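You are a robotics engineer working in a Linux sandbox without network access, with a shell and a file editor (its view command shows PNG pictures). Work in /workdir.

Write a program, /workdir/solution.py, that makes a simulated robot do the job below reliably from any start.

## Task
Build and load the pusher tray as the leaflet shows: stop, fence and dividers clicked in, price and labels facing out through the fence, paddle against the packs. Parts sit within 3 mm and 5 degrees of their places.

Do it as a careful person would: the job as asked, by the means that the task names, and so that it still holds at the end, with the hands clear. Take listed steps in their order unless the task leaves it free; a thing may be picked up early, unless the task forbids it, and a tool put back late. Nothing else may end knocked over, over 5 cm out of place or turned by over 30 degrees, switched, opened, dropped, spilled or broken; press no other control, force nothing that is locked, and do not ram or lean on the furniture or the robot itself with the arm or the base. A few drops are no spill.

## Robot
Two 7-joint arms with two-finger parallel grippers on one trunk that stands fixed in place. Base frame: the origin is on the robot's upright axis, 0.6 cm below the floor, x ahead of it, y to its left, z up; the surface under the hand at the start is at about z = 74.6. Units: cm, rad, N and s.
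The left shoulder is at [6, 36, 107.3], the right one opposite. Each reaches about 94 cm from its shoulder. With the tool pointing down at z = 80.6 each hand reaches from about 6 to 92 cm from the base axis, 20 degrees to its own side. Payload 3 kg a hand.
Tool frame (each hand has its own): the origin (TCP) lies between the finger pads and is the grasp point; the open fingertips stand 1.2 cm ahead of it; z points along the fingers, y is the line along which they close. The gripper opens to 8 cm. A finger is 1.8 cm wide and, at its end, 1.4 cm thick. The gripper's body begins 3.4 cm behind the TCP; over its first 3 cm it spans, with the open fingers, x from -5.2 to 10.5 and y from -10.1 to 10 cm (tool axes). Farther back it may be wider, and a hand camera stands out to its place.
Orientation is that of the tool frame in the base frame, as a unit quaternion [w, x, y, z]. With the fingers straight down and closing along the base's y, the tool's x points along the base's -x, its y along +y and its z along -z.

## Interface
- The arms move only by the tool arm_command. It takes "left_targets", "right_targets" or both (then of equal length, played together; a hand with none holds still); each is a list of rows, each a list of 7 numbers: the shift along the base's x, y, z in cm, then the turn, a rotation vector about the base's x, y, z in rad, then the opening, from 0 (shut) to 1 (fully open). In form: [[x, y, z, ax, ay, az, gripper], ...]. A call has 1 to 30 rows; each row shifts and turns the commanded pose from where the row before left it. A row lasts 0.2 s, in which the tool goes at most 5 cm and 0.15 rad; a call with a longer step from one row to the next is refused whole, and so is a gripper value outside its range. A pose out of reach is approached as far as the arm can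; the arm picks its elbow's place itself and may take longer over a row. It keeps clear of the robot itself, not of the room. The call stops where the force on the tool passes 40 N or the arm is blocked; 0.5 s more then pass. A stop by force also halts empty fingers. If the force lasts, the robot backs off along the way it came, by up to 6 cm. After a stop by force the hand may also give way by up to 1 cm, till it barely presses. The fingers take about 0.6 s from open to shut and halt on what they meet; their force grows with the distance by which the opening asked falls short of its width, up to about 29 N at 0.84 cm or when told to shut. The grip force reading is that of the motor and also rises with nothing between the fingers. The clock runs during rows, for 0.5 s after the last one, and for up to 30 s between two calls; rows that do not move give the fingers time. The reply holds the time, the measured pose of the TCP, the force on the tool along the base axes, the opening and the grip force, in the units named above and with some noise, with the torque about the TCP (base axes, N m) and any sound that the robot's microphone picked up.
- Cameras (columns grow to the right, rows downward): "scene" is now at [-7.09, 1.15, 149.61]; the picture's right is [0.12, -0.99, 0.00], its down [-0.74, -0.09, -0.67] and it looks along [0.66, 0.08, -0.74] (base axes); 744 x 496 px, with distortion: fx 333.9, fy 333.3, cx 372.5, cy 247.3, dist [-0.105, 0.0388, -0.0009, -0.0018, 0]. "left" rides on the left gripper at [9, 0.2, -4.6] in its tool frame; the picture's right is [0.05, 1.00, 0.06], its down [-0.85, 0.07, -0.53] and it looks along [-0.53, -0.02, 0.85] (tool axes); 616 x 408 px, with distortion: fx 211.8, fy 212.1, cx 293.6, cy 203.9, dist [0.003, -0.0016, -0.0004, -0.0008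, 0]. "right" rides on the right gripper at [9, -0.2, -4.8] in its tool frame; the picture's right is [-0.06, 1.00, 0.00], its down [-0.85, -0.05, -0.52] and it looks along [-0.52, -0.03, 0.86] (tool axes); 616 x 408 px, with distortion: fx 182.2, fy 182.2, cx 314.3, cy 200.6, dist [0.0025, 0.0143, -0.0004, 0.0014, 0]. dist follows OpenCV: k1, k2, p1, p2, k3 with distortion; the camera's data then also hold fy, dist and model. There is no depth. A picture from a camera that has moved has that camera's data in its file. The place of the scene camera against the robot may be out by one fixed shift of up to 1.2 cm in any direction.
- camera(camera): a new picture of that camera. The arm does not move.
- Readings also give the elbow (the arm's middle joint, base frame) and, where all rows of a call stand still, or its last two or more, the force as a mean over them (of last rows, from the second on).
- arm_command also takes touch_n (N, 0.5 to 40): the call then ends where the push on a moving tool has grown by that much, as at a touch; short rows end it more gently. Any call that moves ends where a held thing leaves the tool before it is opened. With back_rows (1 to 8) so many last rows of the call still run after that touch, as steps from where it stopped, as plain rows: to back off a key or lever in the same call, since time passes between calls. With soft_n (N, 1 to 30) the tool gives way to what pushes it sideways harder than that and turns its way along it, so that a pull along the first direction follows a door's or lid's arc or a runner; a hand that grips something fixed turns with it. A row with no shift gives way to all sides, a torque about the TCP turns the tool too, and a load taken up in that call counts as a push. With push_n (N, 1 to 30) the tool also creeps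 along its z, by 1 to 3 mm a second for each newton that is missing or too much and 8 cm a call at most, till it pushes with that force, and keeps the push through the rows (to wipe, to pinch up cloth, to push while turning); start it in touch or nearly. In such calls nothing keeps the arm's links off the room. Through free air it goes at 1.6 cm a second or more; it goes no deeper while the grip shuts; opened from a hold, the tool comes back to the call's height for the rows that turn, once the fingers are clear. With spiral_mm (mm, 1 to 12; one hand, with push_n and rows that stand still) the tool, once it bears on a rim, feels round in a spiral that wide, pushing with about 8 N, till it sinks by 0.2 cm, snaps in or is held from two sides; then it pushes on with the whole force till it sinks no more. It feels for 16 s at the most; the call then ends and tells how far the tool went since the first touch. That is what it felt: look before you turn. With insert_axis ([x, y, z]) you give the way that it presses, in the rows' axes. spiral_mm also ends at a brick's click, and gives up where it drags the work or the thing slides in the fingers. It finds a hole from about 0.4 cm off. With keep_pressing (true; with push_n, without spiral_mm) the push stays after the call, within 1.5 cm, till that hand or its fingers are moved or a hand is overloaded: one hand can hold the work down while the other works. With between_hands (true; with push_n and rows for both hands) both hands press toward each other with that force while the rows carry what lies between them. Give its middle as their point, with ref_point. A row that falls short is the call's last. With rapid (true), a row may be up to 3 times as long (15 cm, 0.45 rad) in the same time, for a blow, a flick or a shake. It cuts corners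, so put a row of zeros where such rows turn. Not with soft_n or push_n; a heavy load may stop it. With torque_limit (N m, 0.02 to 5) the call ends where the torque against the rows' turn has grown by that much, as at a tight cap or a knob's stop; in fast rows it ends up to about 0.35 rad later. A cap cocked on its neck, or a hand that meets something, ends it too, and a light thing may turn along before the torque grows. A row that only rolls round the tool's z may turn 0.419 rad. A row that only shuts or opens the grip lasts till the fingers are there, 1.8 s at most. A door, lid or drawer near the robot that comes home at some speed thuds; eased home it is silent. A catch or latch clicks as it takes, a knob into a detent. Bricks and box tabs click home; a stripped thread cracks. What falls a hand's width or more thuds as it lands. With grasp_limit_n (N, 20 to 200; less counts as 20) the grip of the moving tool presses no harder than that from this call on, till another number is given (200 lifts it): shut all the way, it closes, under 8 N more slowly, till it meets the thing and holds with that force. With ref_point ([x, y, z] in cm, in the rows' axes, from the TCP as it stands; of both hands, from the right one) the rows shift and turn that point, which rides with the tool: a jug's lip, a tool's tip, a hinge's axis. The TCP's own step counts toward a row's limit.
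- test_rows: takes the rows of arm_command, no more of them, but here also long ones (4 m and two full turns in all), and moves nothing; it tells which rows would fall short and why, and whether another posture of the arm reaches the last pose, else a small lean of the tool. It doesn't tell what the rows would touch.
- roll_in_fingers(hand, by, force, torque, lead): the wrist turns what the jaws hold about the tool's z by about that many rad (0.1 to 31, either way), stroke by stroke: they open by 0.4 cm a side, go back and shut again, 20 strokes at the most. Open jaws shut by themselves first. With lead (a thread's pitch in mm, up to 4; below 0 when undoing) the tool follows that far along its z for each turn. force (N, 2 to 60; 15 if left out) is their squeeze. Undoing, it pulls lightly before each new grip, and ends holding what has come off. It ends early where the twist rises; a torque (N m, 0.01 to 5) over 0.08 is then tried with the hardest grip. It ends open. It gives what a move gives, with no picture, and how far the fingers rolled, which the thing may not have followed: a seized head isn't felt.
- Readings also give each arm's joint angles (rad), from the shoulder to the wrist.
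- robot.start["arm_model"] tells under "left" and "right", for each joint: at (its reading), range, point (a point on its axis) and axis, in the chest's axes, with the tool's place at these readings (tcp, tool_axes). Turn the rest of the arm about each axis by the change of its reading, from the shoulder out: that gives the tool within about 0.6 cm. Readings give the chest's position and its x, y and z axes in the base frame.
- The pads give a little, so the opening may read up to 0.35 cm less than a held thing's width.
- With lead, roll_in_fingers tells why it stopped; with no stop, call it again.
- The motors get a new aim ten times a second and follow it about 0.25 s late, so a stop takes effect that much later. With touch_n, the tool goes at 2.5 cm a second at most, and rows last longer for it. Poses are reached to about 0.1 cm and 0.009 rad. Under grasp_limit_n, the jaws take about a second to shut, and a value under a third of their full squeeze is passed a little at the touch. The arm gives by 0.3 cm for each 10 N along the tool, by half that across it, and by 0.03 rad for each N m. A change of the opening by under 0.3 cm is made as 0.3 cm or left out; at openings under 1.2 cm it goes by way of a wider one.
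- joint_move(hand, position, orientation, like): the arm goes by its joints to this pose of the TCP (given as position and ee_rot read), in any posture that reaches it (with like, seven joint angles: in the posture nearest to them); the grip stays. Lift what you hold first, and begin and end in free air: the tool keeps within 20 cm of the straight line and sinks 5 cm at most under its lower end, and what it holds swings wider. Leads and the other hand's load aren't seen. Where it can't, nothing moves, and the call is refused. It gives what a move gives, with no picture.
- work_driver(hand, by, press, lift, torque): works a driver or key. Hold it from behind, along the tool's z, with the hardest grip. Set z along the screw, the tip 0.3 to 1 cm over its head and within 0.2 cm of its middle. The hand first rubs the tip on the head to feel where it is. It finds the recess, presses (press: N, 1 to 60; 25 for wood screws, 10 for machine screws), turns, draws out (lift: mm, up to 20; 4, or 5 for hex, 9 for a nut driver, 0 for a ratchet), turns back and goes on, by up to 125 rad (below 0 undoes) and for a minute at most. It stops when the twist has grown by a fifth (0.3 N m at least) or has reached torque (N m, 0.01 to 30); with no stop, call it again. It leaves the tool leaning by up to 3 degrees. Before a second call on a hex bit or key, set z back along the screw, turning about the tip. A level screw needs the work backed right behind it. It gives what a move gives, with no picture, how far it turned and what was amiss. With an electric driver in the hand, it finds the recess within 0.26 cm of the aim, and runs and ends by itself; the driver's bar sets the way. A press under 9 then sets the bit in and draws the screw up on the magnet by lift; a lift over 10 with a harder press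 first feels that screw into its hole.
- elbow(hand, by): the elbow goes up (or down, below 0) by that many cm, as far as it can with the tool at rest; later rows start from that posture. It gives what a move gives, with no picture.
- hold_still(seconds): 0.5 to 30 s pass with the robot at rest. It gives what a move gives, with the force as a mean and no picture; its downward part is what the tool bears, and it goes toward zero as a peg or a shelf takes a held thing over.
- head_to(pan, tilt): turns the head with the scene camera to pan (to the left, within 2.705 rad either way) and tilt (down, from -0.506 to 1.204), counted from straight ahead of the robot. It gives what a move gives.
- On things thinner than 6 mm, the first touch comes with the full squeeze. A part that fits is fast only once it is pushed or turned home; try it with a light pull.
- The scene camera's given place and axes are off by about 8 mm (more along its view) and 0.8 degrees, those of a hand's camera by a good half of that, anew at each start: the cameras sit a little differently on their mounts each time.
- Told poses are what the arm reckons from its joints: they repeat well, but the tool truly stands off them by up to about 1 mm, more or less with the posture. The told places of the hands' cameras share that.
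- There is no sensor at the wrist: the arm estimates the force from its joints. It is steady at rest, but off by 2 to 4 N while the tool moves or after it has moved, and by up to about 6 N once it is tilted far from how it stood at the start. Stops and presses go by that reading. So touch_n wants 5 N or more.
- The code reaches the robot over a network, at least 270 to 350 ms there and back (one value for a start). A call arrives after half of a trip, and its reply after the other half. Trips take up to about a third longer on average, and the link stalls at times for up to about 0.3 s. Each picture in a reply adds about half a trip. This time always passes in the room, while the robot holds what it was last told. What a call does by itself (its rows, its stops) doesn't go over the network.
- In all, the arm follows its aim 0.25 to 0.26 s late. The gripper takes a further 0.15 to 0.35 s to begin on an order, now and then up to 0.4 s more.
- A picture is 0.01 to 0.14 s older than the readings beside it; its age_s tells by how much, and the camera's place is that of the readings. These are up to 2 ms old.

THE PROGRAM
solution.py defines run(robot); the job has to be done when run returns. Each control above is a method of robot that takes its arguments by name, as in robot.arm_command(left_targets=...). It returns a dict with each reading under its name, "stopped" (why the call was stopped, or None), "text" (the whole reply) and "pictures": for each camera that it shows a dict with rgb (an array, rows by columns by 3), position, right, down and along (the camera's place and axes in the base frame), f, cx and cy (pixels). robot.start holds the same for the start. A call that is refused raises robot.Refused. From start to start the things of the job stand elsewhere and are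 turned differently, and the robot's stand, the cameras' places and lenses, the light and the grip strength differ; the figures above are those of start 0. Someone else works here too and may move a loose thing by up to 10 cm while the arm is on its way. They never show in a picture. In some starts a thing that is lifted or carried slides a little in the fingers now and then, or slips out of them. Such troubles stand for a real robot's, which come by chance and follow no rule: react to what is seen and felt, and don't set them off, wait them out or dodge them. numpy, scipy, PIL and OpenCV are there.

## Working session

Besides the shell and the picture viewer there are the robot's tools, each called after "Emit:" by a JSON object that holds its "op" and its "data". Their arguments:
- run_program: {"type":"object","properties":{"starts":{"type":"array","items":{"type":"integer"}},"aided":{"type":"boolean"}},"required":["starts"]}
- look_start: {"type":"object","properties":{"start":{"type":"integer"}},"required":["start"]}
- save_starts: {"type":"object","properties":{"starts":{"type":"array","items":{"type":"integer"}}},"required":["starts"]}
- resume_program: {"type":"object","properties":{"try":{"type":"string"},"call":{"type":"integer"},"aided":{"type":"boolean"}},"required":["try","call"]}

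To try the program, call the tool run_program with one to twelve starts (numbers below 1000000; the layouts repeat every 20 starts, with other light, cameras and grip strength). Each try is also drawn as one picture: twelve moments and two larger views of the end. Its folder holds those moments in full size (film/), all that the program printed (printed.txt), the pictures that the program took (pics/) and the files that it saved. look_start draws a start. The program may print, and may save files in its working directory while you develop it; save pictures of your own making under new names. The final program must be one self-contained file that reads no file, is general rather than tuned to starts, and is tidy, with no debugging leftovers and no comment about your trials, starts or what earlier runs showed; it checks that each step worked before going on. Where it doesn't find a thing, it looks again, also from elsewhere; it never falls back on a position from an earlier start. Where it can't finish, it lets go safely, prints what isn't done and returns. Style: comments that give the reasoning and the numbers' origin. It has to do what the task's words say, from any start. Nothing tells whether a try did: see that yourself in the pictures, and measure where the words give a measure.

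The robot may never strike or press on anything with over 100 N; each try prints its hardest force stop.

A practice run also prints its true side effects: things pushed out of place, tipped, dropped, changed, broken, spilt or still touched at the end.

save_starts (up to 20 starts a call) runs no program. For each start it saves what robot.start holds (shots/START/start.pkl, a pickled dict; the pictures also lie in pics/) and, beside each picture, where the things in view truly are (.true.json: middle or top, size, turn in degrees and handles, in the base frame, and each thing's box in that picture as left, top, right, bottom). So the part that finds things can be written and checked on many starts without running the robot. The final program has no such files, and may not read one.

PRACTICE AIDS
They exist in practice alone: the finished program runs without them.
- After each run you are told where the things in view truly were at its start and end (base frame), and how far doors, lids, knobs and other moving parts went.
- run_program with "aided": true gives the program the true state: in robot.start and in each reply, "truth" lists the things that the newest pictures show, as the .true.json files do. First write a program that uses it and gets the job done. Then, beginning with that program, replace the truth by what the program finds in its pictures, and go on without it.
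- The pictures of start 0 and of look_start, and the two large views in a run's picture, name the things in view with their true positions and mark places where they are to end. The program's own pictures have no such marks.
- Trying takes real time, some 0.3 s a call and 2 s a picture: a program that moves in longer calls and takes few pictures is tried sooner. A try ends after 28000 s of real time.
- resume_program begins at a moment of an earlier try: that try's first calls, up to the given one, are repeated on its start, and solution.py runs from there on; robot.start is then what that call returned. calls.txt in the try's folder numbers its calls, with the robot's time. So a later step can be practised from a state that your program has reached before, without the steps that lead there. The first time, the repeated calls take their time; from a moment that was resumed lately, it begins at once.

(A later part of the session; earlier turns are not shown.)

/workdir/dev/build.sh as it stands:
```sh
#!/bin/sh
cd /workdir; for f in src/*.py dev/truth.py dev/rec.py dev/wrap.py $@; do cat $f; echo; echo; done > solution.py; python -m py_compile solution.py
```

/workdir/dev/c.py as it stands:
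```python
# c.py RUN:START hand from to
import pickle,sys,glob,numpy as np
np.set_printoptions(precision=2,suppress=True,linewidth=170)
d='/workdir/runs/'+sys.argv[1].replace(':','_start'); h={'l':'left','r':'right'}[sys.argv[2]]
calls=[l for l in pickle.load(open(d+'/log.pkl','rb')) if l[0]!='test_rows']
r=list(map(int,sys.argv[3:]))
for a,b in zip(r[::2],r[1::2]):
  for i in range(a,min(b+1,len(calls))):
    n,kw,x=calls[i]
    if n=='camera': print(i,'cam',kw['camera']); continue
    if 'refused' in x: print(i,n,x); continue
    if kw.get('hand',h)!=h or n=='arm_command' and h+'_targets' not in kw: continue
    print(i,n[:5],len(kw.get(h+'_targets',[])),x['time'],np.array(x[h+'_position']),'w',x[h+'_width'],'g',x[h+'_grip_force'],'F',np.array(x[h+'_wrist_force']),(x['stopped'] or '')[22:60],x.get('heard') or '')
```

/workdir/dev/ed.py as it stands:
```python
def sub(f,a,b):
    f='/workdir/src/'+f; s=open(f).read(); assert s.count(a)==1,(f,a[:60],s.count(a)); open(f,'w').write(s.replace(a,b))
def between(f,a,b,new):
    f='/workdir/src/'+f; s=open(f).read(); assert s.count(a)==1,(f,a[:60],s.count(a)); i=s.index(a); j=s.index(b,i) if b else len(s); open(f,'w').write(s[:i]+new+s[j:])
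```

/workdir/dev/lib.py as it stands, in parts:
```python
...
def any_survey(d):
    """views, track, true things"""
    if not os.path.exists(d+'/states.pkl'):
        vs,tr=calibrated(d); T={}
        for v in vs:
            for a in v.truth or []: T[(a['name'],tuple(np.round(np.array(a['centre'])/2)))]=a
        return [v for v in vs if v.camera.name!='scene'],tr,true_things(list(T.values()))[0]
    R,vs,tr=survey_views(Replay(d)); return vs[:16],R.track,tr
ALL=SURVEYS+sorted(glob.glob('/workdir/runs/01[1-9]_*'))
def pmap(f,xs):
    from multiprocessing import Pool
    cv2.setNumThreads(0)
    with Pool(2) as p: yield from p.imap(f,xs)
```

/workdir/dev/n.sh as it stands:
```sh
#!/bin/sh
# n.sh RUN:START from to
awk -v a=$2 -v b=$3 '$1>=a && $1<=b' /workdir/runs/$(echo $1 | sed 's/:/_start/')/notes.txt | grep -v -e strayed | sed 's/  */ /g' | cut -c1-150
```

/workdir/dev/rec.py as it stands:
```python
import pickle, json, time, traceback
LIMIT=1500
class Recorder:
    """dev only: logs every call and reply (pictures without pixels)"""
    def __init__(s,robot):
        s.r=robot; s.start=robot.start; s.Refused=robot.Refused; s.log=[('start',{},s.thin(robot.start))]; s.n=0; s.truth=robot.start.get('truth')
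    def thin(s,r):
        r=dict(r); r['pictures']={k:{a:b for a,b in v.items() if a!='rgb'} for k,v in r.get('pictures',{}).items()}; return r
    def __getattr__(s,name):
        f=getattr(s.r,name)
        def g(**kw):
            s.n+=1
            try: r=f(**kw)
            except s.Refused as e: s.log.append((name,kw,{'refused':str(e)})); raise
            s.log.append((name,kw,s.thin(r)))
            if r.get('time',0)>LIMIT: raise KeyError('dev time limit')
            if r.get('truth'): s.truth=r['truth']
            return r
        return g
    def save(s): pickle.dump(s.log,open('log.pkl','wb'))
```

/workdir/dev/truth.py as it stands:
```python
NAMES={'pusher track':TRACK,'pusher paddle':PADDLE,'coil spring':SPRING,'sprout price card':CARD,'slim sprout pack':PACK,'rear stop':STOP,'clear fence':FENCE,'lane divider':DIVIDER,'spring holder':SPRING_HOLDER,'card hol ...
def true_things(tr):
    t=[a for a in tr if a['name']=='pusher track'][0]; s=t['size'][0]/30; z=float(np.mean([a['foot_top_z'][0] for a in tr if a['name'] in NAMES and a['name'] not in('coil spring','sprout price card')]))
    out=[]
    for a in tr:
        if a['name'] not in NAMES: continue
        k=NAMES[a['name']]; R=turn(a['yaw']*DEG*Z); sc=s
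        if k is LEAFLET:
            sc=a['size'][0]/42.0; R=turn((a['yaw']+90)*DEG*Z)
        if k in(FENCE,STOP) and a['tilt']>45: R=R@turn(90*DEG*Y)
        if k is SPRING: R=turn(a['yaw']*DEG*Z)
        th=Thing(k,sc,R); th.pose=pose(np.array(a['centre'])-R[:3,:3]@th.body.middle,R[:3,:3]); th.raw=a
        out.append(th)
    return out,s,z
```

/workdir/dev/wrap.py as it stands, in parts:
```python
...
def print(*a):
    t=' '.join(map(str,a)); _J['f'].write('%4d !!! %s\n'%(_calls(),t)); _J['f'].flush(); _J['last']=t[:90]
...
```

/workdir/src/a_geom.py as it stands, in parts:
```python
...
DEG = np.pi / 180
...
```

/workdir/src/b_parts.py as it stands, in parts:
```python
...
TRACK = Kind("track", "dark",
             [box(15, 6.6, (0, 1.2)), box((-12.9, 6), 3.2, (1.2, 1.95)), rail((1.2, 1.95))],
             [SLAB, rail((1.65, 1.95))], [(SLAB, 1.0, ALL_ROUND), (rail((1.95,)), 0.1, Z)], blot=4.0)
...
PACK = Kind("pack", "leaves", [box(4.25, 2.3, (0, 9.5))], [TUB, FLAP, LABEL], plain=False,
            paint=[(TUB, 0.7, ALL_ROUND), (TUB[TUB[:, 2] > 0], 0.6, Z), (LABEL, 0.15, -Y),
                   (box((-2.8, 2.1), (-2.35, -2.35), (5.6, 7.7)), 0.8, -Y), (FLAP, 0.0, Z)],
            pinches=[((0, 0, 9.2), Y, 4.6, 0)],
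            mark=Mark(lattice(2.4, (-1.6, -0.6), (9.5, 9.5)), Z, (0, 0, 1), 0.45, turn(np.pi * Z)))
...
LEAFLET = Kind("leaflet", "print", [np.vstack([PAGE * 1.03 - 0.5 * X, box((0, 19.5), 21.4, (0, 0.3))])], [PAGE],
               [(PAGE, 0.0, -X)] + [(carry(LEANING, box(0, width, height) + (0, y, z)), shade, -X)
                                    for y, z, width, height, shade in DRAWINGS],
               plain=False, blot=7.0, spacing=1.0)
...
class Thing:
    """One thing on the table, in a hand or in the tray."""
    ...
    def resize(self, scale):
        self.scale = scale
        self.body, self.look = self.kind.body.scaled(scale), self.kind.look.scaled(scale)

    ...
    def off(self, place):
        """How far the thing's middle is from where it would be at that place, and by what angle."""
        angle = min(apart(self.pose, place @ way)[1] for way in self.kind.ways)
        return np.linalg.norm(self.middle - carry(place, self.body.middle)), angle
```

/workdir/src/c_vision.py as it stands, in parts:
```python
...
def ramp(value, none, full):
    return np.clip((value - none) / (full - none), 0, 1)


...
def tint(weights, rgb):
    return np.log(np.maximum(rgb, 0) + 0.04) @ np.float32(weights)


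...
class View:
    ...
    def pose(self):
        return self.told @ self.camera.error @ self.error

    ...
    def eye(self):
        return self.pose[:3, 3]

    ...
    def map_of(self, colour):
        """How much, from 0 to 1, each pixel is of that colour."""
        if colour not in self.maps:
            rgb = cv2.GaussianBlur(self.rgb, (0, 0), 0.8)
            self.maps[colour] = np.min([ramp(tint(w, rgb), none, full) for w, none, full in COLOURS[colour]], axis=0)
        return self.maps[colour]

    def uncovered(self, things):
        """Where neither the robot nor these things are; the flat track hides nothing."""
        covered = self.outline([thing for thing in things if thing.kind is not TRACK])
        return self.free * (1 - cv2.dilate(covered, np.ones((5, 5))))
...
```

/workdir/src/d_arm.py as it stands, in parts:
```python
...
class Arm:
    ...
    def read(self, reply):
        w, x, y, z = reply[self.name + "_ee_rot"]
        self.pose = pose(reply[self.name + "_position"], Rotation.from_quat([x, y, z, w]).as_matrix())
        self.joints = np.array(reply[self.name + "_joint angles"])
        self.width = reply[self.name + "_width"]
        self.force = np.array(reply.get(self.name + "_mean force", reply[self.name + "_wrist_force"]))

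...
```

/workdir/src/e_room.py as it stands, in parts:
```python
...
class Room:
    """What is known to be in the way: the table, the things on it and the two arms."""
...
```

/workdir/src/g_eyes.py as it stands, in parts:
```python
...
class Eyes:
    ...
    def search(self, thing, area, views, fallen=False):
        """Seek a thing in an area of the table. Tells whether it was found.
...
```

View /workdir/tmp/m.png

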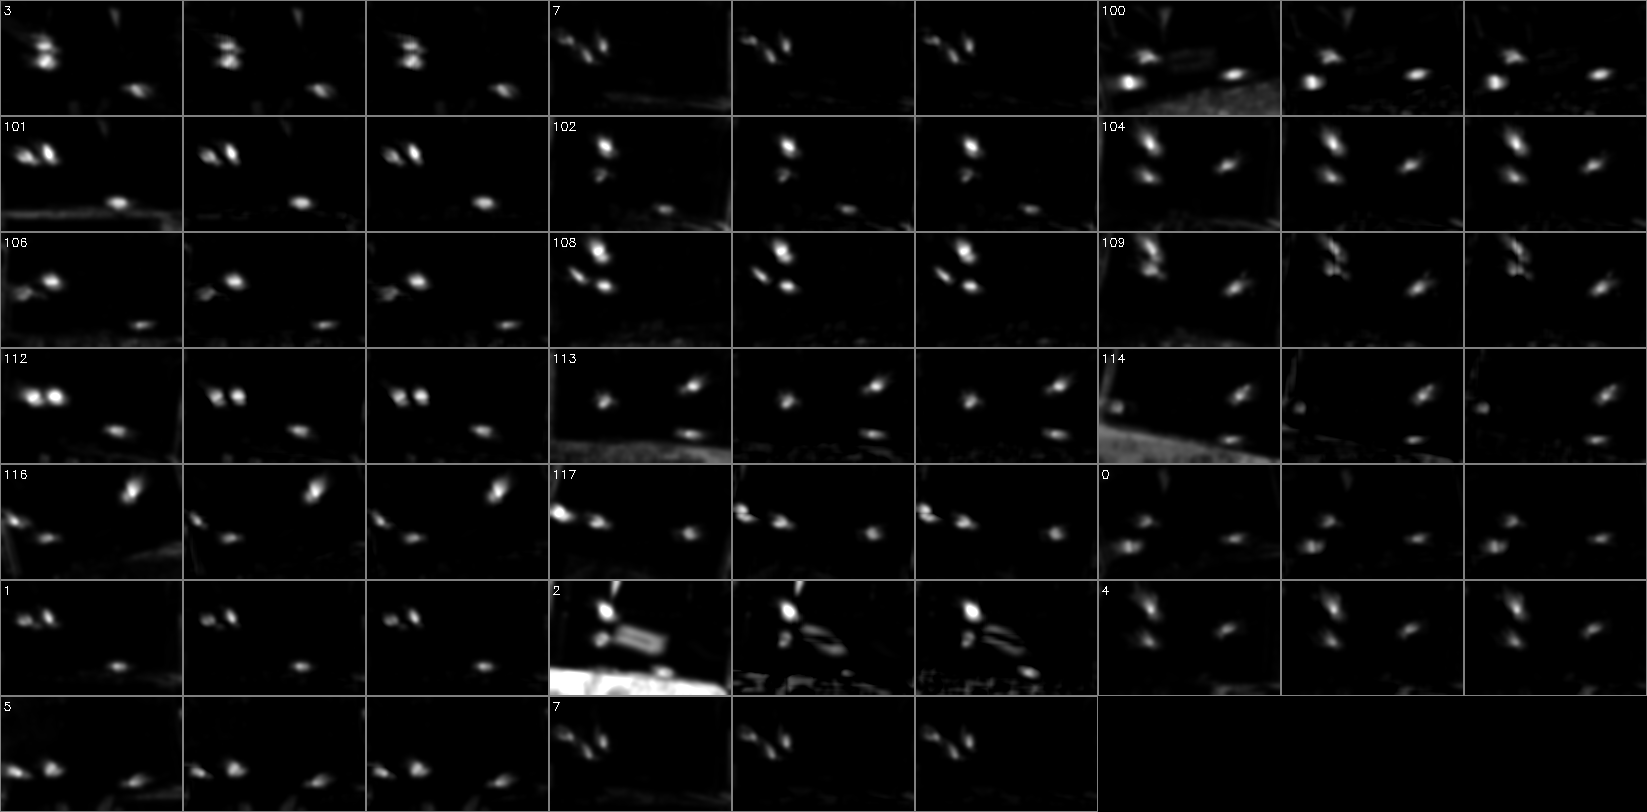

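```bash
cd /workdir && export OMP_NUM_THREADS=1 && python - <<'E'
exec(open('dev/ed.py').read())
sub('c_vision.py','''COLOURS[colour]], axis=0)
''','''COLOURS[colour]], axis=0)
            if colour == "leaves":      # they are mottled, unlike floor and paper of the same tint
                light = tint(Y, self.rgb)
                mottle = cv2.GaussianBlur(np.minimum(abs(light - cv2.medianBlur(light, 5)), 0.06), (0, 0), 2.5)
                self.maps[colour] *= ramp(mottle, 0.008, 0.02)
''')
s=open('src/g_eyes.py').read().replace('34, 54)','34, 56)'); open('src/g_eyes.py','w').write(s)
E
cat > tmp/t19.py <<'E'
exec(open('/workdir/dev/lib.py').read())
def one(d):
    vs,track,tr=any_survey(d); table=track.pose[2,3]
    for t in tr:
        if t.kind is LEAFLET: t.resize(t.scale*1.03); t.pose[2,3]=table
    R=Room([],table); R.things=[track]+[t for t in tr if t.kind not in (PACK,TRACK)]; E=Eyes.__new__(Eyes); E.room=R
    area=E.area(track.middle,34,56); P=[t for t in tr if t.kind is PACK]; out=d.split('/')[-1]
    global note
    def note(w,t,b):
        nonlocal out
        if b: x=min(P,key=lambda p:b.off(p.pose)[0]); out+=' | m%.2f s%.2f e%.1f/%d'%(b.merit,b.support,b.off(x.pose)[0],b.off(x.pose)[1]/DEG)
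    for i in range(4):
        t=Thing(PACK,track.scale,np.eye(4))
        if E.search(t,area,vs): R.things.append(t)
    return out
for o in pmap(one,ALL): print(o)
E
time python tmp/t19.py
```

```text
007_start3 | m0.82 s0.71 e0.1/0 | m0.81 s0.75 e0.1/0 | m0.80 s0.72 e0.1/0 | m0.18 s0.19 e37.6/173
007_start7 | m0.71 s0.67 e0.1/0 | m0.73 s0.67 e0.1/0 | m0.70 s0.63 e0.1/1 | m0.06 s0.16 e46.1/90
008_start100 | m0.86 s0.71 e0.0/0 | m0.84 s0.74 e0.1/0 | m0.83 s0.71 e0.1/0 | m0.39 s0.21 e30.2/145
008_start101 | m0.80 s0.62 e0.2/0 | m0.80 s0.65 e0.1/0 | m0.78 s0.64 e0.1/0 | m0.22 s0.34 e18.5/178
008_start102 | m0.79 s0.67 e0.1/0 | m0.79 s0.69 e0.1/0 | m0.69 s0.69 e0.1/0 | m0.31 s0.37 e40.4/165
008_start104 | m0.80 s0.70 e0.1/0 | m0.80 s0.71 e0.1/0 | m0.75 s0.65 e0.1/0 | m0.25 s0.26 e46.7/86
008_start106 | m0.78 s0.65 e0.0/0 | m0.74 s0.65 e0.1/0 | m0.74 s0.67 e0.1/0 | m0.32 s0.31 e27.6/0
008_start108 | m0.75 s0.51 e0.3/6 | m0.74 s0.55 e0.1/0 | m0.74 s0.54 e0.2/0 | m0.25 s0.27 e56.2/16
008_start109 | m0.81 s0.71 e0.0/0 | m0.79 s0.65 e0.0/0 | m0.76 s0.72 e0.1/0 | m0.30 s0.26 e32.8/170
008_start112 | m0.85 s0.71 e0.1/0 | m0.84 s0.69 e0.0/0 | m0.82 s0.68 e0.1/0
008_start113 | m0.76 s0.71 e0.0/0 | m0.76 s0.62 e0.0/0 | m0.70 s0.66 e0.1/0 | m0.33 s0.28 e33.4/152
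008_start114 | m0.76 s0.71 e0.1/0 | m0.74 s0.64 e0.1/0 | m0.74 s0.59 e0.0/1 | m0.23 s0.22 e21.1/98
008_start116 | m0.82 s0.71 e0.1/0 | m0.75 s0.63 e0.0/0 | m0.75 s0.62 e0.1/0 | m0.30 s0.24 e7.0/157
008_start117 | m0.83 s0.66 e0.2/0 | m0.81 s0.72 e0.1/0 | m0.77 s0.71 e0.2/0 | m0.28 s0.36 e28.7/103
011_start0 | m0.77 s0.70 e0.1/0 | m0.72 s0.66 e0.2/0 | m0.69 s0.61 e0.1/0 | m0.24 s0.24 e31.3/64
011_start1 | m0.81 s0.72 e0.1/0 | m0.77 s0.67 e0.1/0 | m0.76 s0.66 e0.1/0 | m0.27 s0.21 e51.5/109
011_start2 | m0.81 s0.66 e0.6/0 | m0.78 s0.67 e0.5/0 | m0.75 s0.55 e0.5/0 | m0.42 s0.35 e43.2/152
011_start4 | m0.78 s0.68 e0.1/0 | m0.76 s0.68 e0.1/1 | m0.72 s0.62 e0.1/0 | m0.32 s0.26 e37.4/13
011_start5 | m0.79 s0.67 e0.2/0 | m0.79 s0.70 e0.1/0 | m0.77 s0.63 e0.1/0 | m0.23 s0.29 e21.8/130
011_start7 | m0.72 s0.67 e0.1/0 | m0.71 s0.66 e0.1/0 | m0.74 s0.67 e0.1/0
real	3m58.409s
user	7m49.379s
sys	0m0.345s
```

```bash
cd /workdir && sh dev/build.sh
```

```text
(no output)
```

Emit:
{"op": "run_program", "data": {"starts": [0,2,3,4,5,6,7,8,9,10], "aided": true}}

```text
start 0: the program ran to its end; ended at 1501 s after 683 calls; force stops 0; side effects: none; picture: runs/012_start0/film.png
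truly, at the start (base frame, cm): pusher track middle [60.4, -0.3, 75.6], turned -83.0 degrees; pusher paddle middle [78.4, -19.4, 78.1], turned 46.0 degrees; coil spring middle [63.2, -31.2, 76.6], turned 59.0 degrees; sprout price card middle [75.1, 23.2, 77.6], turned -34.0 degrees; slim sprout pack middle [50.5, -27.5, 79.3], turned 103.0 degrees; slim sprout pack middle [60.1, 25.0, 79.3], turned -77.0 degrees; slim sprout pack middle [45.5, 35.7, 79.3], turned -173.0 degrees; rear stop middle [78.8, -30.3, 75.4], turned -10.0 degrees; clear fence middle [44.3, 22.5, 75.2], turned -92.0 degrees; lane divider middle [44.7, -2.6, 77.3], turned -85.0 degrees; lane divider middle [49.3, -5.3, 77.3], turned -93.0 degrees; spring holder middle [63.2, -31.2, 75.4], turned -121.0 degrees; card holder middle [75.0, 23.1, 75.4], turned -34.0 degrees; leaflet middle [91.3, -6.2, 88.7], turned -76.0 degrees
truly, at the end (base frame, cm): pusher track middle [60.5, -0.3, 75.6], turned -83.0 degrees; pusher paddle middle [61.0, -3.7, 79.3], turned -83.0 degrees; coil spring middle [61.1, -4.5, 78.3], turned 97.0 degrees; sprout price card middle [75.1, 23.2, 77.6], turned -34.0 degrees; slim sprout pack middle [50.5, -27.5, 79.3], turned 103.0 degrees; slim sprout pack middle [60.1, 25.0, 79.3], turned -77.0 degrees; slim sprout pack middle [45.5, 35.7, 79.3], turned -173.0 degrees; rear stop middle [78.8, -30.3, 75.4], turned -10.0 degrees; clear fence middle [58.6, 13.1, 77.6], turned -82.0 degrees; lane divider middle [44.7, -2.6, 77.3], turned -85.0 degrees; lane divider middle [49.3, -5.3, 77.3], turned -93.0 degrees; card holder middle [75.0, 23.1, 75.4], turned -34.0 degrees
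CRASH File "solution.py", line 1339, in look|    if room.travel(arm, tools[number]):|

start 2: the program ran to its end; ended at 1320 s after 680 calls; force stops 0; side effects: none; picture: runs/012_start2/film.png
truly, at the start (base frame, cm): pusher track middle [55.9, -15.9, 74.5], turned -109.0 degrees; pusher paddle middle [74.0, 26.7, 77.0], turned -111.0 degrees; coil spring middle [48.8, -38.5, 75.5], turned 89.0 degrees; sprout price card middle [58.8, -38.3, 76.6], turned 76.0 degrees; slim sprout pack middle [71.8, 5.0, 78.2], turned 64.0 degrees; slim sprout pack middle [54.7, 7.2, 78.2], turned -51.0 degrees; slim sprout pack middle [34.6, -30.9, 78.2], turned 78.0 degrees; rear stop middle [64.3, -46.1, 74.3], turned 111.0 degrees; clear fence middle [44.5, 6.9, 74.1], turned -59.0 degrees; lane divider middle [37.0, -12.0, 76.2], turned -86.0 degrees; lane divider middle [43.4, -15.5, 76.2], turned -108.0 degrees; spring holder middle [48.8, -38.5, 74.3], turned -91.0 degrees; card holder middle [58.9, -38.4, 74.3], turned 76.0 degrees; leaflet middle [84.7, -22.9, 87.6], turned -96.0 degrees
truly, at the end (base frame, cm): pusher track middle [55.9, -15.9, 74.5], turned -109.0 degrees; pusher paddle middle [54.9, -19.0, 78.2], turned -109.0 degrees; coil spring middle [54.7, -19.8, 77.2], turned 71.0 degrees; sprout price card middle [60.3, -3.1, 78.1], turned 162.0 degrees; slim sprout pack middle [56.4, -14.5, 80.1], turned 161.0 degrees; slim sprout pack middle [59.4, -5.8, 80.1], turned 161.0 degrees; slim sprout pack middle [58.0, -10.3, 80.1], turned 161.0 degrees; rear stop middle [52.2, -26.8, 75.8], turned -109.0 degrees; clear fence middle [60.3, -3.1, 76.3], turned 71.0 degrees; lane divider middle [51.3, -13.1, 76.8], turned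 -109.0 degrees; lane divider middle [61.3, -16.4, 76.8], turned -109.0 degrees; plum middle [60.7, 78.1, 76.5], turned -16.0 degrees; spring holder middle [48.7, -38.5, 74.3], turned -91.0 degrees
The tray is built and loaded.

start 3: the program ran to its end; ended at 602 s after 331 calls; force stops 0; side effects: pt stand is still touched; picture: runs/012_start3/film.png
truly, at the start (base frame, cm): pusher track middle [72.9, -3.4, 75.6], turned 102.0 degrees; pusher paddle middle [83.4, -32.8, 78.4], turned 178.0 degrees; coil spring middle [62.7, -25.3, 76.7], turned -81.0 degrees; sprout price card middle [79.2, 40.5, 77.9], turned 66.0 degrees; slim sprout pack middle [79.9, 24.1, 79.7], turned -103.0 degrees; slim sprout pack middle [70.6, 23.8, 79.7], turned 140.0 degrees; slim sprout pack middle [53.2, -30.7, 79.7], turned -132.0 degrees; rear stop middle [63.5, -39.6, 75.5], turned -93.0 degrees; clear fence middle [56.6, 22.9, 75.2], turned -40.0 degrees; lane divider middle [48.9, 7.1, 77.5], turned -88.0 degrees; lane divider middle [55.2, -4.2, 77.5], turned -90.0 degrees; spring holder middle [62.7, -25.3, 75.5], turned -82.0 degrees; card holder middle [79.4, 40.4, 75.5], turned 66.0 degrees
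truly, at the end (base frame, cm): pusher track middle [72.9, -3.4, 75.6], turned 102.0 degrees; pusher paddle middle [72.2, 0.3, 79.7], turned 102.0 degrees; coil spring middle [72.0, 1.2, 78.7], turned -78.0 degrees; sprout price card middle [41.6, 64.7, 110.3], turned -146.0 degrees; slim sprout pack middle [79.9, 24.1, 79.7], turned -103.0 degrees; slim sprout pack middle [70.6, 23.8, 79.7], turned 140.0 degrees; slim sprout pack middle [53.2, -30.7, 79.7], turned -132.0 degrees; rear stop middle [70.3, 9.0, 77.1], turned -78.0 degrees; clear fence middle [75.9, -17.8, 77.6], turned 102.0 degrees; lane divider middle [48.9, 7.1, 77.5], turned -88.0 degrees; lane divider middle [55.2, -4.2, 77.5], turned -90.0 degrees; card holder middle [41.2, 64.0, 107.9], turned -146.0 degrees; spring holder middle [62.7, -25.3, 75.5], turned -82.0 degrees
CRASH ~~~~^^^^^^^^^^^^^^^|  File "solution.py", line 1501, in confirm|    seen = measure(t

start 4: the program ran to its end; ended at 1008 s after 554 calls; force stops 0; side effects: none; picture: runs/012_start4/film.png
truly, at the start (base frame, cm): pusher track middle [57.0, -1.7, 75.8], turned -113.0 degrees; pusher paddle middle [69.8, 35.4, 78.6], turned 55.0 degrees; coil spring middle [48.3, -28.0, 76.9], turned 88.0 degrees; sprout price card middle [37.5, -23.7, 78.1], turned -110.0 degrees; slim sprout pack middle [74.9, 21.2, 79.8], turned 179.0 degrees; slim sprout pack middle [55.4, 23.2, 79.8], turned -138.0 degrees; slim sprout pack middle [62.1, -24.8, 79.8], turned -67.0 degrees; rear stop middle [48.2, -40.6, 75.6], turned -165.0 degrees; clear fence middle [41.3, 28.2, 75.4], turned 120.0 degrees; lane divider middle [36.8, 3.3, 77.6], turned -94.0 degrees; lane divider middle [43.7, 4.1, 77.6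], turned -96.0 degrees; spring holder middle [48.3, -28.0, 75.6], turned -92.0 degrees; card holder middle [37.4, -23.7, 75.6], turned -110.0 degrees; leaflet middle [81.3, -9.0, 88.6], turned -92.0 degrees
truly, at the end (base frame, cm): pusher track middle [57.2, -1.5, 75.8], turned -113.0 degrees; pusher paddle middle [55.6, -5.1, 79.9], turned -112.0 degrees; coil spring middle [55.3, -5.8, 78.8], turned 68.0 degrees; sprout price card middle [63.0, 12.2, 79.8], turned 157.0 degrees; slim sprout pack middle [60.0, 4.6, 81.9], turned 156.0 degrees; slim sprout pack middle [61.8, 9.3, 81.9], turned 156.0 degrees; slim sprout pack middle [57.7, -0.3, 81.9], turned 158.0 degrees; rear stop middle [52.1, -13.1, 77.2], turned -114.0 degrees; clear fence middle [63.1, 12.2, 77.8], turned 66.0 degrees; lane divider middle [52.4, 2.0, 78.3], turned -113.0 degrees; lane divider middle [63.0, -2.6, 78.3], turned -113.0 degrees
The tray is built and loaded.

start 5: the program ran to its end; ended at 915 s after 509 calls; force stops 0; side effects: none; picture: runs/012_start5/film.png
truly, at the start (base frame, cm): pusher track middle [66.4, -9.7, 74.3], turned -75.0 degrees; pusher paddle middle [69.6, -30.8, 76.9], turned -145.0 degrees; coil spring middle [62.9, -35.7, 75.3], turned 103.0 degrees; sprout price card middle [55.4, 25.0, 76.4], turned 28.0 degrees; slim sprout pack middle [57.1, 14.2, 78.1], turned 128.0 degrees; slim sprout pack middle [49.9, -35.4, 78.1], turned 121.0 degrees; slim sprout pack middle [55.8, 35.0, 78.1], turned -124.0 degrees; rear stop middle [81.0, -44.0, 74.1], turned 157.0 degrees; clear fence middle [42.1, 16.5, 73.9], turned -79.0 degrees; lane divider middle [45.7, -10.5, 76.0], turned -86.0 degrees; lane divider middle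 [54.0, -4.1, 76.0], turned -80.0 degrees; card holder middle [55.4, 24.9, 74.1], turned 28.0 degrees; spring holder middle [62.9, -35.7, 74.1], turned -80.0 degrees
truly, at the end (base frame, cm): pusher track middle [66.4, -9.7, 74.3], turned -75.0 degrees; pusher paddle middle [67.4, -13.1, 78.2], turned -75.0 degrees; coil spring middle [67.6, -13.9, 77.1], turned 106.0 degrees; sprout price card middle [62.7, 3.8, 78.1], turned -165.0 degrees; slim sprout pack middle [66.0, -8.4, 80.1], turned -165.0 degrees; slim sprout pack middle [63.5, 0.9, 80.1], turned -165.0 degrees; slim sprout pack middle [64.8, -3.7, 80.1], turned -164.0 degrees; rear stop middle [69.6, -21.3, 75.6], turned -75.0 degrees; clear fence middle [62.7, 3.9, 76.1], turned 105.0 degrees; lane divider middle [60.8, -9.9, 76.6], turned -75.0 degrees; lane divider middle [71.4, -7.1, 76.6], turned -75.0 degrees; plum middle [41.3, 80.6, 76.3], turned 0.0 degrees; plum middle [48.0, 81.7, 76.3], turned 91.0 degrees; plum middle [46.8, 88.4, 76.3], turned -106.0 degrees
The tray is built and loaded.

start 6: the program ran to its end; ended at 1002 s after 564 calls; force stops 0; side effects: none; picture: runs/012_start6/film.png
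truly, at the start (base frame, cm): pusher track middle [56.0, 1.2, 75.1], turned -81.0 degrees; pusher paddle middle [59.6, -26.7, 77.9], turned 53.0 degrees; coil spring middle [45.4, -30.8, 76.2], turned 90.0 degrees; sprout price card middle [52.7, 25.9, 77.4], turned -92.0 degrees; slim sprout pack middle [60.3, 24.8, 79.1], turned 93.0 degrees; slim sprout pack middle [34.5, -29.5, 79.1], turned -90.0 degrees; slim sprout pack middle [53.0, 39.8, 79.1], turned -60.0 degrees; rear stop middle [59.2, -36.0, 74.9], turned 40.0 degrees; clear fence middle [36.3, 19.7, 74.7], turned 153.0 degrees; lane divider middle [37.0, -9.1, 76.9], turned -95.0 degrees; lane divider middle [43.7, -0.3, 76.9], turned -85.0 degrees; spring holder middle [45.4, -30.8, 74.9], turned -90.0 degrees; card holder middle [52.5, 25.9, 74.9], turned -92.0 degrees; leaflet middle [81.0, 5.5, 87.1], turned -93.0 degrees
truly, at the end (base frame, cm): pusher track middle [56.0, 1.3, 75.1], turned -81.0 degrees; pusher paddle middle [56.7, -2.5, 79.2], turned -81.0 degrees; coil spring middle [56.8, -3.3, 78.1], turned 99.0 degrees; sprout price card middle [53.6, 15.8, 79.1], turned -170.0 degrees; slim sprout pack middle [55.8, 2.6, 81.2], turned -171.0 degrees; slim sprout pack middle [54.2, 12.7, 81.2], turned -170.0 degrees; slim sprout pack middle [54.9, 7.7, 81.2], turned -171.0 degrees; rear stop middle [58.1, -11.2, 76.5], turned -81.0 degrees; clear fence middle [53.6, 15.8, 77.1], turned -80.0 degrees; lane divider middle [50.1, 1.6, 77.6], turned -81.0 degrees; lane divider middle [61.5, 3.5, 77.6], turned -81.0 degrees
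The tray is built and loaded.

start 7: the program ran to its end; ended at 916 s after 485 calls; force stops 0; side effects: none; picture: runs/012_start7/film.png
truly, at the start (base frame, cm): pusher track middle [48.0, -9.2, 74.1], turned -93.0 degrees; pusher paddle middle [51.7, -31.0, 76.8], turned 113.0 degrees; coil spring middle [40.5, -34.7, 75.2], turned 95.0 degrees; sprout price card middle [33.4, -34.8, 76.3], turned -68.0 degrees; slim sprout pack middle [55.5, 12.9, 78.0], turned 0.0 degrees; slim sprout pack middle [49.0, 22.0, 78.0], turned 23.0 degrees; slim sprout pack middle [57.9, 34.4, 78.0], turned -110.0 degrees; rear stop middle [32.6, 16.7, 74.0], turned -120.0 degrees; clear fence middle [60.3, -40.1, 73.7], turned 97.0 degrees; lane divider middle [28.0, -13.9, 75.9], turned -91.0 degrees; lane divider middle [32.4, -4.5, 75.9], turned -92.0 degrees; spring holder middle [40.5, -34.7, 74.0], turned -85.0 degrees; leaflet middle [71.5, -5.4, 85.5], turned -92.0 degrees; card holder middle [33.2, -34.8, 74.0], turned -68.0 degrees
truly, at the end (base frame, cm): pusher track middle [48.1, -8.4, 74.1], turned -93.0 degrees; pusher paddle middle [47.9, -12.1, 78.1], turned -93.0 degrees; coil spring middle [47.9, -13.0, 77.1], turned 87.0 degrees; sprout price card middle [49.0, 5.8, 78.0], turned 177.0 degrees; slim sprout pack middle [48.8, 2.8, 80.0], turned 177.0 degrees; slim sprout pack middle [59.9, 2.1, 77.4], turned 97.0 degrees; slim sprout pack middle [57.9, 34.4, 78.0], turned -110.0 degrees; rear stop middle [47.4, -20.6, 75.5], turned -93.0 degrees; clear fence middle [48.9, 5.8, 76.0], turned -93.0 degrees; lane divider middle [42.6, -6.9, 76.6], turned -93.0 degrees; lane divider middle [53.7, -7.5, 76.6], turned -93.0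 degrees; plum middle [43.5, 85.4, 76.1], turned -10.0 degrees; plum middle [50.3, 85.4, 76.1], turned 81.0 degrees
Not done: load the rear pack; load the middle pack

start 8: the program ran to its end; ended at 895 s after 510 calls; force stops 0; side effects: none; picture: runs/012_start8/film.png
truly, at the start (base frame, cm): pusher track middle [51.4, 3.5, 74.0], turned -93.0 degrees; pusher paddle middle [60.3, -15.4, 76.4], turned -35.0 degrees; coil spring middle [50.5, -25.3, 74.9], turned 88.0 degrees; sprout price card middle [39.4, -25.3, 75.9], turned -120.0 degrees; slim sprout pack middle [74.4, 28.4, 77.5], turned 124.0 degrees; slim sprout pack middle [53.6, 25.0, 77.5], turned 88.0 degrees; slim sprout pack middle [60.0, 40.9, 77.5], turned 44.0 degrees; rear stop middle [38.9, 28.1, 73.8], turned 40.0 degrees; clear fence middle [58.1, -42.2, 73.6], turned 41.0 degrees; lane divider middle [34.5, 5.6, 75.6], turned -101.0 degrees; lane divider middle [39.8, 1.1, 75.6], turned -83.0 degrees; spring holder middle [50.5, -25.3, 73.8], turned -92.0 degrees; card holder middle [39.2, -25.2, 73.8], turned -120.0 degrees; leaflet middle [82.3, -3.4, 86.7], turned -98.0 degrees
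truly, at the end (base frame, cm): pusher track middle [51.4, 3.5, 74.0], turned -93.0 degrees; pusher paddle middle [51.3, 0.1, 77.5], turned -94.0 degrees; coil spring middle [51.3, -0.6, 76.6], turned 87.0 degrees; sprout price card middle [52.1, 16.5, 77.5], turned 178.0 degrees; slim sprout pack middle [51.6, 4.6, 79.3], turned 177.0 degrees; slim sprout pack middle [51.9, 13.7, 79.3], turned 177.0 degrees; slim sprout pack middle [52.0, 9.1, 79.3], turned 178.0 degrees; rear stop middle [50.9, -7.5, 75.2], turned -92.0 degrees; clear fence middle [52.0, 16.4, 75.7], turned 88.0 degrees; lane divider middle [46.5, 4.9, 76.2], turned -93.0 degrees; lane divider middle [56.5, 4.4, 76.2], turned 87.0 degrees
The tray is built and loaded.

start 9: the program ran to its end; ended at 419 s after 204 calls; force stops 0; side effects: none; picture: runs/012_start9/film.png
truly, at the start (base frame, cm): pusher track middle [55.8, 5.5, 74.5], turned 80.0 degrees; pusher paddle middle [32.6, -15.1, 77.2], turned -15.0 degrees; coil spring middle [43.6, -21.5, 75.5], turned 60.0 degrees; sprout price card middle [63.3, 40.9, 76.7], turned 17.0 degrees; slim sprout pack middle [80.0, 27.9, 78.5], turned -164.0 degrees; slim sprout pack middle [66.5, 28.0, 78.5], turned -90.0 degrees; slim sprout pack middle [57.4, -22.5, 78.5], turned -48.0 degrees; rear stop middle [46.3, 33.4, 74.3], turned -156.0 degrees; clear fence middle [53.8, -35.2, 74.1], turned -131.0 degrees; lane divider middle [35.9, 15.3, 76.3], turned -99.0 degrees; lane divider middle [43.2, 11.3, 76.3], turned -103.0 degrees; spring holder middle [43.6, -21.5, 74.3], turned -120.0 degrees; leaflet middle [78.6, -7.2, 87.0], turned -100.0 degrees; card holder middle [63.3, 40.8, 74.3], turned 17.0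 degrees
truly, at the end (base frame, cm): pusher track middle [55.8, 5.5, 74.5], turned 80.0 degrees; pusher paddle middle [56.4, 9.1, 78.5], turned 80.0 degrees; coil spring middle [56.6, 10.0, 77.4], turned 80.0 degrees; sprout price card middle [63.3, 40.9, 76.7], turned 17.0 degrees; slim sprout pack middle [80.0, 27.9, 78.5], turned -164.0 degrees; slim sprout pack middle [66.5, 28.0, 78.5], turned -90.0 degrees; slim sprout pack middle [57.4, -22.5, 78.5], turned -48.0 degrees; rear stop middle [46.3, 33.4, 74.3], turned -156.0 degrees; clear fence middle [31.9, -12.6, 77.7], turned -30.0 degrees; lane divider middle [35.9, 15.3, 76.3], turned -99.0 degrees; lane divider middle [43.2, 11.3, 76.3], turned -103.0 degrees; lemon name plate middle [38.9, -91.7, 79.1], turned -100.0 degrees; kiwi name plate middle [43.8, -92.6, 80.2], turned -100.0 degrees; lime name plate middle [34.1, -90.9, 78.0], turned -100.0 degrees; avocado name plate middle [29.2, -90.0, 76.9], turned -100.0 degrees
Not done: click the fence in; click the stop in; put the price card in; leave the card's h

start 10: the program ran to its end; ended at 929 s after 515 calls; force stops 1, the hardest at 40 N; side effects: none; picture: runs/012_start10/film.png
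truly, at the start (base frame, cm): pusher track middle [64.5, 7.7, 75.4], turned -86.0 degrees; pusher paddle middle [77.0, 27.0, 77.9], turned 5.0 degrees; coil spring middle [63.4, -25.2, 76.4], turned 84.0 degrees; sprout price card middle [62.9, 33.8, 77.4], turned -137.0 degrees; slim sprout pack middle [73.0, -17.0, 79.0], turned -135.0 degrees; slim sprout pack middle [55.7, 45.7, 79.0], turned -133.0 degrees; slim sprout pack middle [54.8, -19.0, 79.0], turned -65.0 degrees; rear stop middle [74.1, -36.8, 75.3], turned -112.0 degrees; clear fence middle [46.6, 23.4, 75.1], turned 100.0 degrees; lane divider middle [50.2, -2.9, 77.1], turned -97.0 degrees; lane divider middle [54.7, 3.0, 77.1], turned -89.0 degrees; spring holder middle [63.4, -25.2, 75.3], turned -96.0 degrees; card holder middle [63.0, 33.7, 75.3], turned -137.0 degrees
truly, at the end (base frame, cm): pusher track middle [64.5, 7.8, 75.4], turned -86.0 degrees; pusher paddle middle [64.8, 4.3, 79.1], turned -87.0 degrees; coil spring middle [64.7, 3.6, 78.1], turned 93.0 degrees; sprout price card middle [63.6, 20.9, 79.0], turned -176.0 degrees; slim sprout pack middle [63.7, 18.1, 80.9], turned -176.0 degrees; slim sprout pack middle [63.9, 13.4, 80.9], turned -177.0 degrees; slim sprout pack middle [64.3, 8.9, 80.9], turned -177.0 degrees; rear stop middle [65.3, -3.5, 76.7], turned 94.0 degrees; clear fence middle [63.6, 20.9, 77.2], turned 94.0 degrees; lane divider middle [59.3, 8.5, 77.7], turned -86.0 degrees; lane divider middle [69.5, 9.3, 77.7], turned -86.0 degrees
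The tray is built and loaded.
```

```bash
cd /workdir && for s in 0 2 3 4 5 6 7 8 9 10; do echo "== $s"; grep -e '!!!' -e STRAYED runs/012_start$s/notes.txt | sed 's/  */ /g' | cut -c1-130 | awk '{k=$0; sub(/^ *[0-9]+ /,"",k); if(k==p){printf " %s",$1}else{printf "\n%s",$0}; p=k}'; echo; done; grep CRASH runs/012_start3/notes.txt | tr '|' '\n' | tail -12
```

```text
== 0

 153 !!! Trouble: stopped in row 6 (right hand): the held thing left the tool; the commanded pose is now the measured one
 217 !!! Trouble: the fence is nowhere to be seen 276 335 394 453 512 571 630
 676 !!! CRASH File "solution.py", line 1339, in look| if room.travel(arm, tools[number]):| ~~~~~~~~~~~^^^^^^^^^^^^^^^^^^^^| File 
== 2

 60 !!! Trouble: the paddle has slipped out of the fingers
 215 !!! Trouble: the fence has slipped out of the fingers
 338 !!! Trouble: stopped in row 30 (right hand): the held thing left the tool; the commanded pose is now the measured one
 642 !!! The tray is built and loaded.
== 3

 280 !!! Trouble: the card holder has slid too far in the fingers
 284 !!! Trouble: the price card is not to be read
 315 !!! CRASH ~~~~^^^^^^^^^^^^^^^| File "solution.py", line 1501, in confirm| seen = measure(thing, views, self.room.things, free
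== 4

 49 126 STRAYED paddle -0.00
 523 !!! The tray is built and loaded.
== 5

 481 !!! The tray is built and loaded.
== 6

 149 !!! Trouble: stopped (right hand): the held thing left the tool; the commanded pose is now the measured one
 533 !!! The tray is built and loaded.
== 7

 92 !!! Trouble: the paddle is not in its seat
 423 !!! Trouble: stopped (right hand): the held thing left the tool; the commanded pose is now the measured one
 443 !!! Trouble: the fingers missed the pack
 454 !!! Trouble: there is no way to move the pack 455 456 457 458 458 458 458
 460 !!! Not done: load the rear pack; load the middle pack
== 8

 482 !!! The tray is built and loaded.
== 9

 149 !!! Trouble: the left arm fell short
 152 !!! Trouble: the left arm has no way out 154
 163 !!! Trouble: the left arm fell short
 165 !!! Trouble: the left arm has no way out 167
 176 !!! Trouble: the left arm fell short
 178 !!! Trouble: the left arm has no way out 180
 189 !!! Trouble: the left arm fell short
 191 !!! Trouble: the left arm has no way out 193
 198 !!! Not done: click the fence in; click the stop in; put the price card in; leave the card's holder where it was; click the f
== 10

 486 !!! The tray is built and loaded.
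    seen = measure(thing, views, self.room.things, freedom, (6, 4, 3, 2) if thing.base else (10, 6, 4, 3, 2))
  File "solution.py", line 713, in measure
    fit({thing: freedom}, views, others, reaches)
    ~~~^^^^^^^^^^^^^^^^^^^^^^^^^^^^^^^^^^^^^^^^^^
  File "solution.py", line 570, in fit
    miss, weight, blur = np.hstack([[edges.miss, edges.weight, edges.blur] for edges in found.values()])
                         ~~~~~~~~~^^^^^^^^^^^^^^^^^^^^^^^^^^^^^^^^^^^^^^^^^^^^^^^^^^^^^^^^^^^^^^^^^^^^^^
    return _nx.concatenate(arrs, 1, dtype=dtype, casting=casting)
           ~~~~~~~~~~~~~~~^^^^^^^^^^^^^^^^^^^^^^^^^^^^^^^^^^^^^^^
ValueError: need at least one array to concatenate
```

```bash
cd /workdir && sh dev/n.sh 012:0 120 220; python dev/c.py 012:0 r 140 156; echo; sh dev/n.sh 012:9 135 168;  python dev/c.py 012:9 l 140 165
```

```text
 120 248 grip fence 0.00 4.26 4.32 -0.03 0.06 0.03
 129 264 load fence sup 0.64 moved 0.02 0.4 err(0.04 -0.06 -0.05|120 t90) 0.64 0.00
 133 271 down fence -0.02
 138 281 plan fence 3.15 -1.00 1.00 0.00
 142 288 confirm fence sup 0.71 moved 0.04 2.6 err(0.06 0.06 0.02|118 t90) 0.69 0.00
 144 291 confirm fence sup 0.59 moved 0.06 0.1 err(0.01 0.02 0.02|118 t90) 0.64 0.00
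 147 300 grip fence 0.00 1.18 1.18 -0.07 0.06 -0.08
 153 !!! Trouble: stopped in row 6 (right hand): the held thing left the tool; the commanded pose is now the measured one
 168 337 search fence 
 178 357 search fence 
 197 396 search fence 
 217 443 search fence 
 217 !!! Trouble: the fence is nowhere to be seen
140 joint 0 287.2 [ 58.24 -21.6   91.23] w 7.95 g 0.0 F [-3.6 -2.3  1.1]  
141 arm_c 1 288.1 [ 58.28 -21.62  88.29] w 7.95 g 0.2 F [-2.7 -0.6  1.5]  
142 cam right
143 arm_c 8 291.4 [ 58.23 -21.61  84.64] w 7.95 g 0.1 F [-3.3  0.   2.3]  
144 cam right
145 arm_c 1 293.6 [ 58.23 -21.7   84.66] w 3.6 g 0.0 F [-3.  -0.2  1.3]  
146 arm_c 19 298.1 [ 58.2  -21.65  79.94] w 3.6 g 0.1 F [-3.6 -1.4  1.1]  
147 arm_c 1 299.9 [ 58.19 -21.64  79.91] w 1.18 g 28.9 F [-3.4 -0.7  0.6]  
148 arm_c 4 301.5 [ 58.2  -21.67  83.43] w 1.18 g 28.9 F [-2.8 -1.   0.6]  
149 arm_c 5 303.4 [ 58.2  -21.66  94.44] w 1.18 g 29.0 F [-3.4 -0.9  0.7]  
150 joint 0 305.6 [60.6  -4.86 91.38] w 1.18 g 29.0 F [-3.8 -0.9 -0.7]  
151 joint 0 307.9 [57.31 12.86 94.46] w 1.18 g 29.6 F [-1.3 -0.4 -0.8]  
152 arm_c 6 309.8 [57.33 12.88 82.96] w 0.0 g 22.5 F [-1.3 -0.5 -1.1] t hand): the held thing left the tool; 
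153 hold_ 0 312.1 [57.33 12.86 82.93] w 0.0 g 22.6 F [-1.9 -0.5 -1. ]  
154 arm_c 1 313.5 [57.33 12.86 82.93] w 1.5 g 0.1 F [-1.9 -0.5 -1. ]  
155 arm_c 9 316.1 [57.33 12.9  86.43] w 1.5 g 0.1 F [-0.7 -0.8 -1.8]  
156 arm_c 2 317.4 [57.3  12.88 92.45] w 1.5 g 0.1 F [-0.7 -0.5 -0.5]  

 138 286 down fence -0.01
 143 296 plan fence 2.92 1.00 1.00 0.00
 148 306 refused 31.36 -13.51 88.17
 149 !!! Trouble: the left arm fell short
 151 316 plan fence 2.92 1.00 1.00 0.00
 152 !!! Trouble: the left arm has no way out
 153 319 plan fence 2.92 1.00 1.00 0.00
 154 !!! Trouble: the left arm has no way out
 155 322 plan fence 2.92 1.00 1.00 0.00
 162 337 refused 31.36 -13.51 88.17
 163 !!! Trouble: the left arm fell short
 164 346 plan fence 2.92 1.00 1.00 0.00
 165 !!! Trouble: the left arm has no way out
 166 349 plan fence 2.92 1.00 1.00 0.00
 167 !!! Trouble: the left arm has no way out
 168 352 plan fence 2.92 1.00 1.00 0.00
141 joint 0 291.9 [ 51.83  25.66 100.43] w 7.96 g 0.0 F [0.3 2.  2.2]  
142 joint 0 294.4 [ 38.    61.94 110.01] w 7.96 g 0.1 F [-1.2  0.5  0.6]  
146 joint 0 303.5 [ 52.94  40.47 104.42] w 7.96 g 0.1 F [-1.1  0.1 -0.8]  
147 joint 0 305.9 [51.96 11.19 96.86] w 7.96 g 0.1 F [-2.5  1.5  0.8]  
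148 joint_move {'refused': 'it found no way there; nothing moved'}
149 arm_c 16 311.1 [ 33.13 -12.39  88.75] w 7.96 g 0.0 F [-3.5  0.4  0.9]  
150 arm_c 9 314.1 [ 33.15 -12.37  89.46] w 7.96 g 0.0 F [-3.3  2.   0.9]  
152 arm_c 16 318.0 [ 33.13 -12.38  89.46] w 7.96 g 0.0 F [-3.4  2.2  0.8]  
153 arm_c 9 319.1 [ 33.14 -12.38  89.46] w 7.96 g 0.1 F [-3.3  2.2  0.9]  
154 arm_c 16 320.9 [ 33.14 -12.38  89.46] w 7.96 g 0.1 F [-3.3  2.2  1. ]  
155 arm_c 9 322.0 [ 33.14 -12.38  89.46] w 7.96 g 0.0 F [-3.2  2.1  0.9]  
156 arm_c 16 323.9 [ 33.14 -12.38  89.46] w 7.96 g 0.0 F [-3.2  2.1  0.9]  
157 joint 0 327.4 [ 59.19  27.92 105.42] w 7.96 g 0.1 F [-2.   2.2  0.6]  
158 joint 0 329.9 [ 51.58  50.46 101.88] w 7.96 g 0.1 F [-0.6  1.9  1.7]  
159 joint 0 332.3 [ 37.98  61.91 109.97] w 7.96 g 0.0 F [ 0.5  0.9 -0.8]  
160 joint 0 335.2 [ 52.81  40.46 104.43] w 7.96 g 0.0 F [0.9 1.9 0.8]  
161 joint 0 337.4 [51.96 11.18 96.87] w 7.96 g 0.0 F [-1.9  1.9  0.6]  
162 joint_move {'refused': 'it found no way there; nothing moved'}
163 arm_c 16 342.7 [ 33.07 -12.33  88.79] w 7.96 g 0.0 F [-2.7  0.4  1.3]  
164 arm_c 9 345.7 [ 33.07 -12.28  89.56] w 7.96 g 0.0 F [-2.3  0.6  0.5]  
165 arm_c 16 347.4 [ 33.08 -12.27  89.55] w 7.96 g 0.1 F [-2.3  0.6  0.5]  
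```

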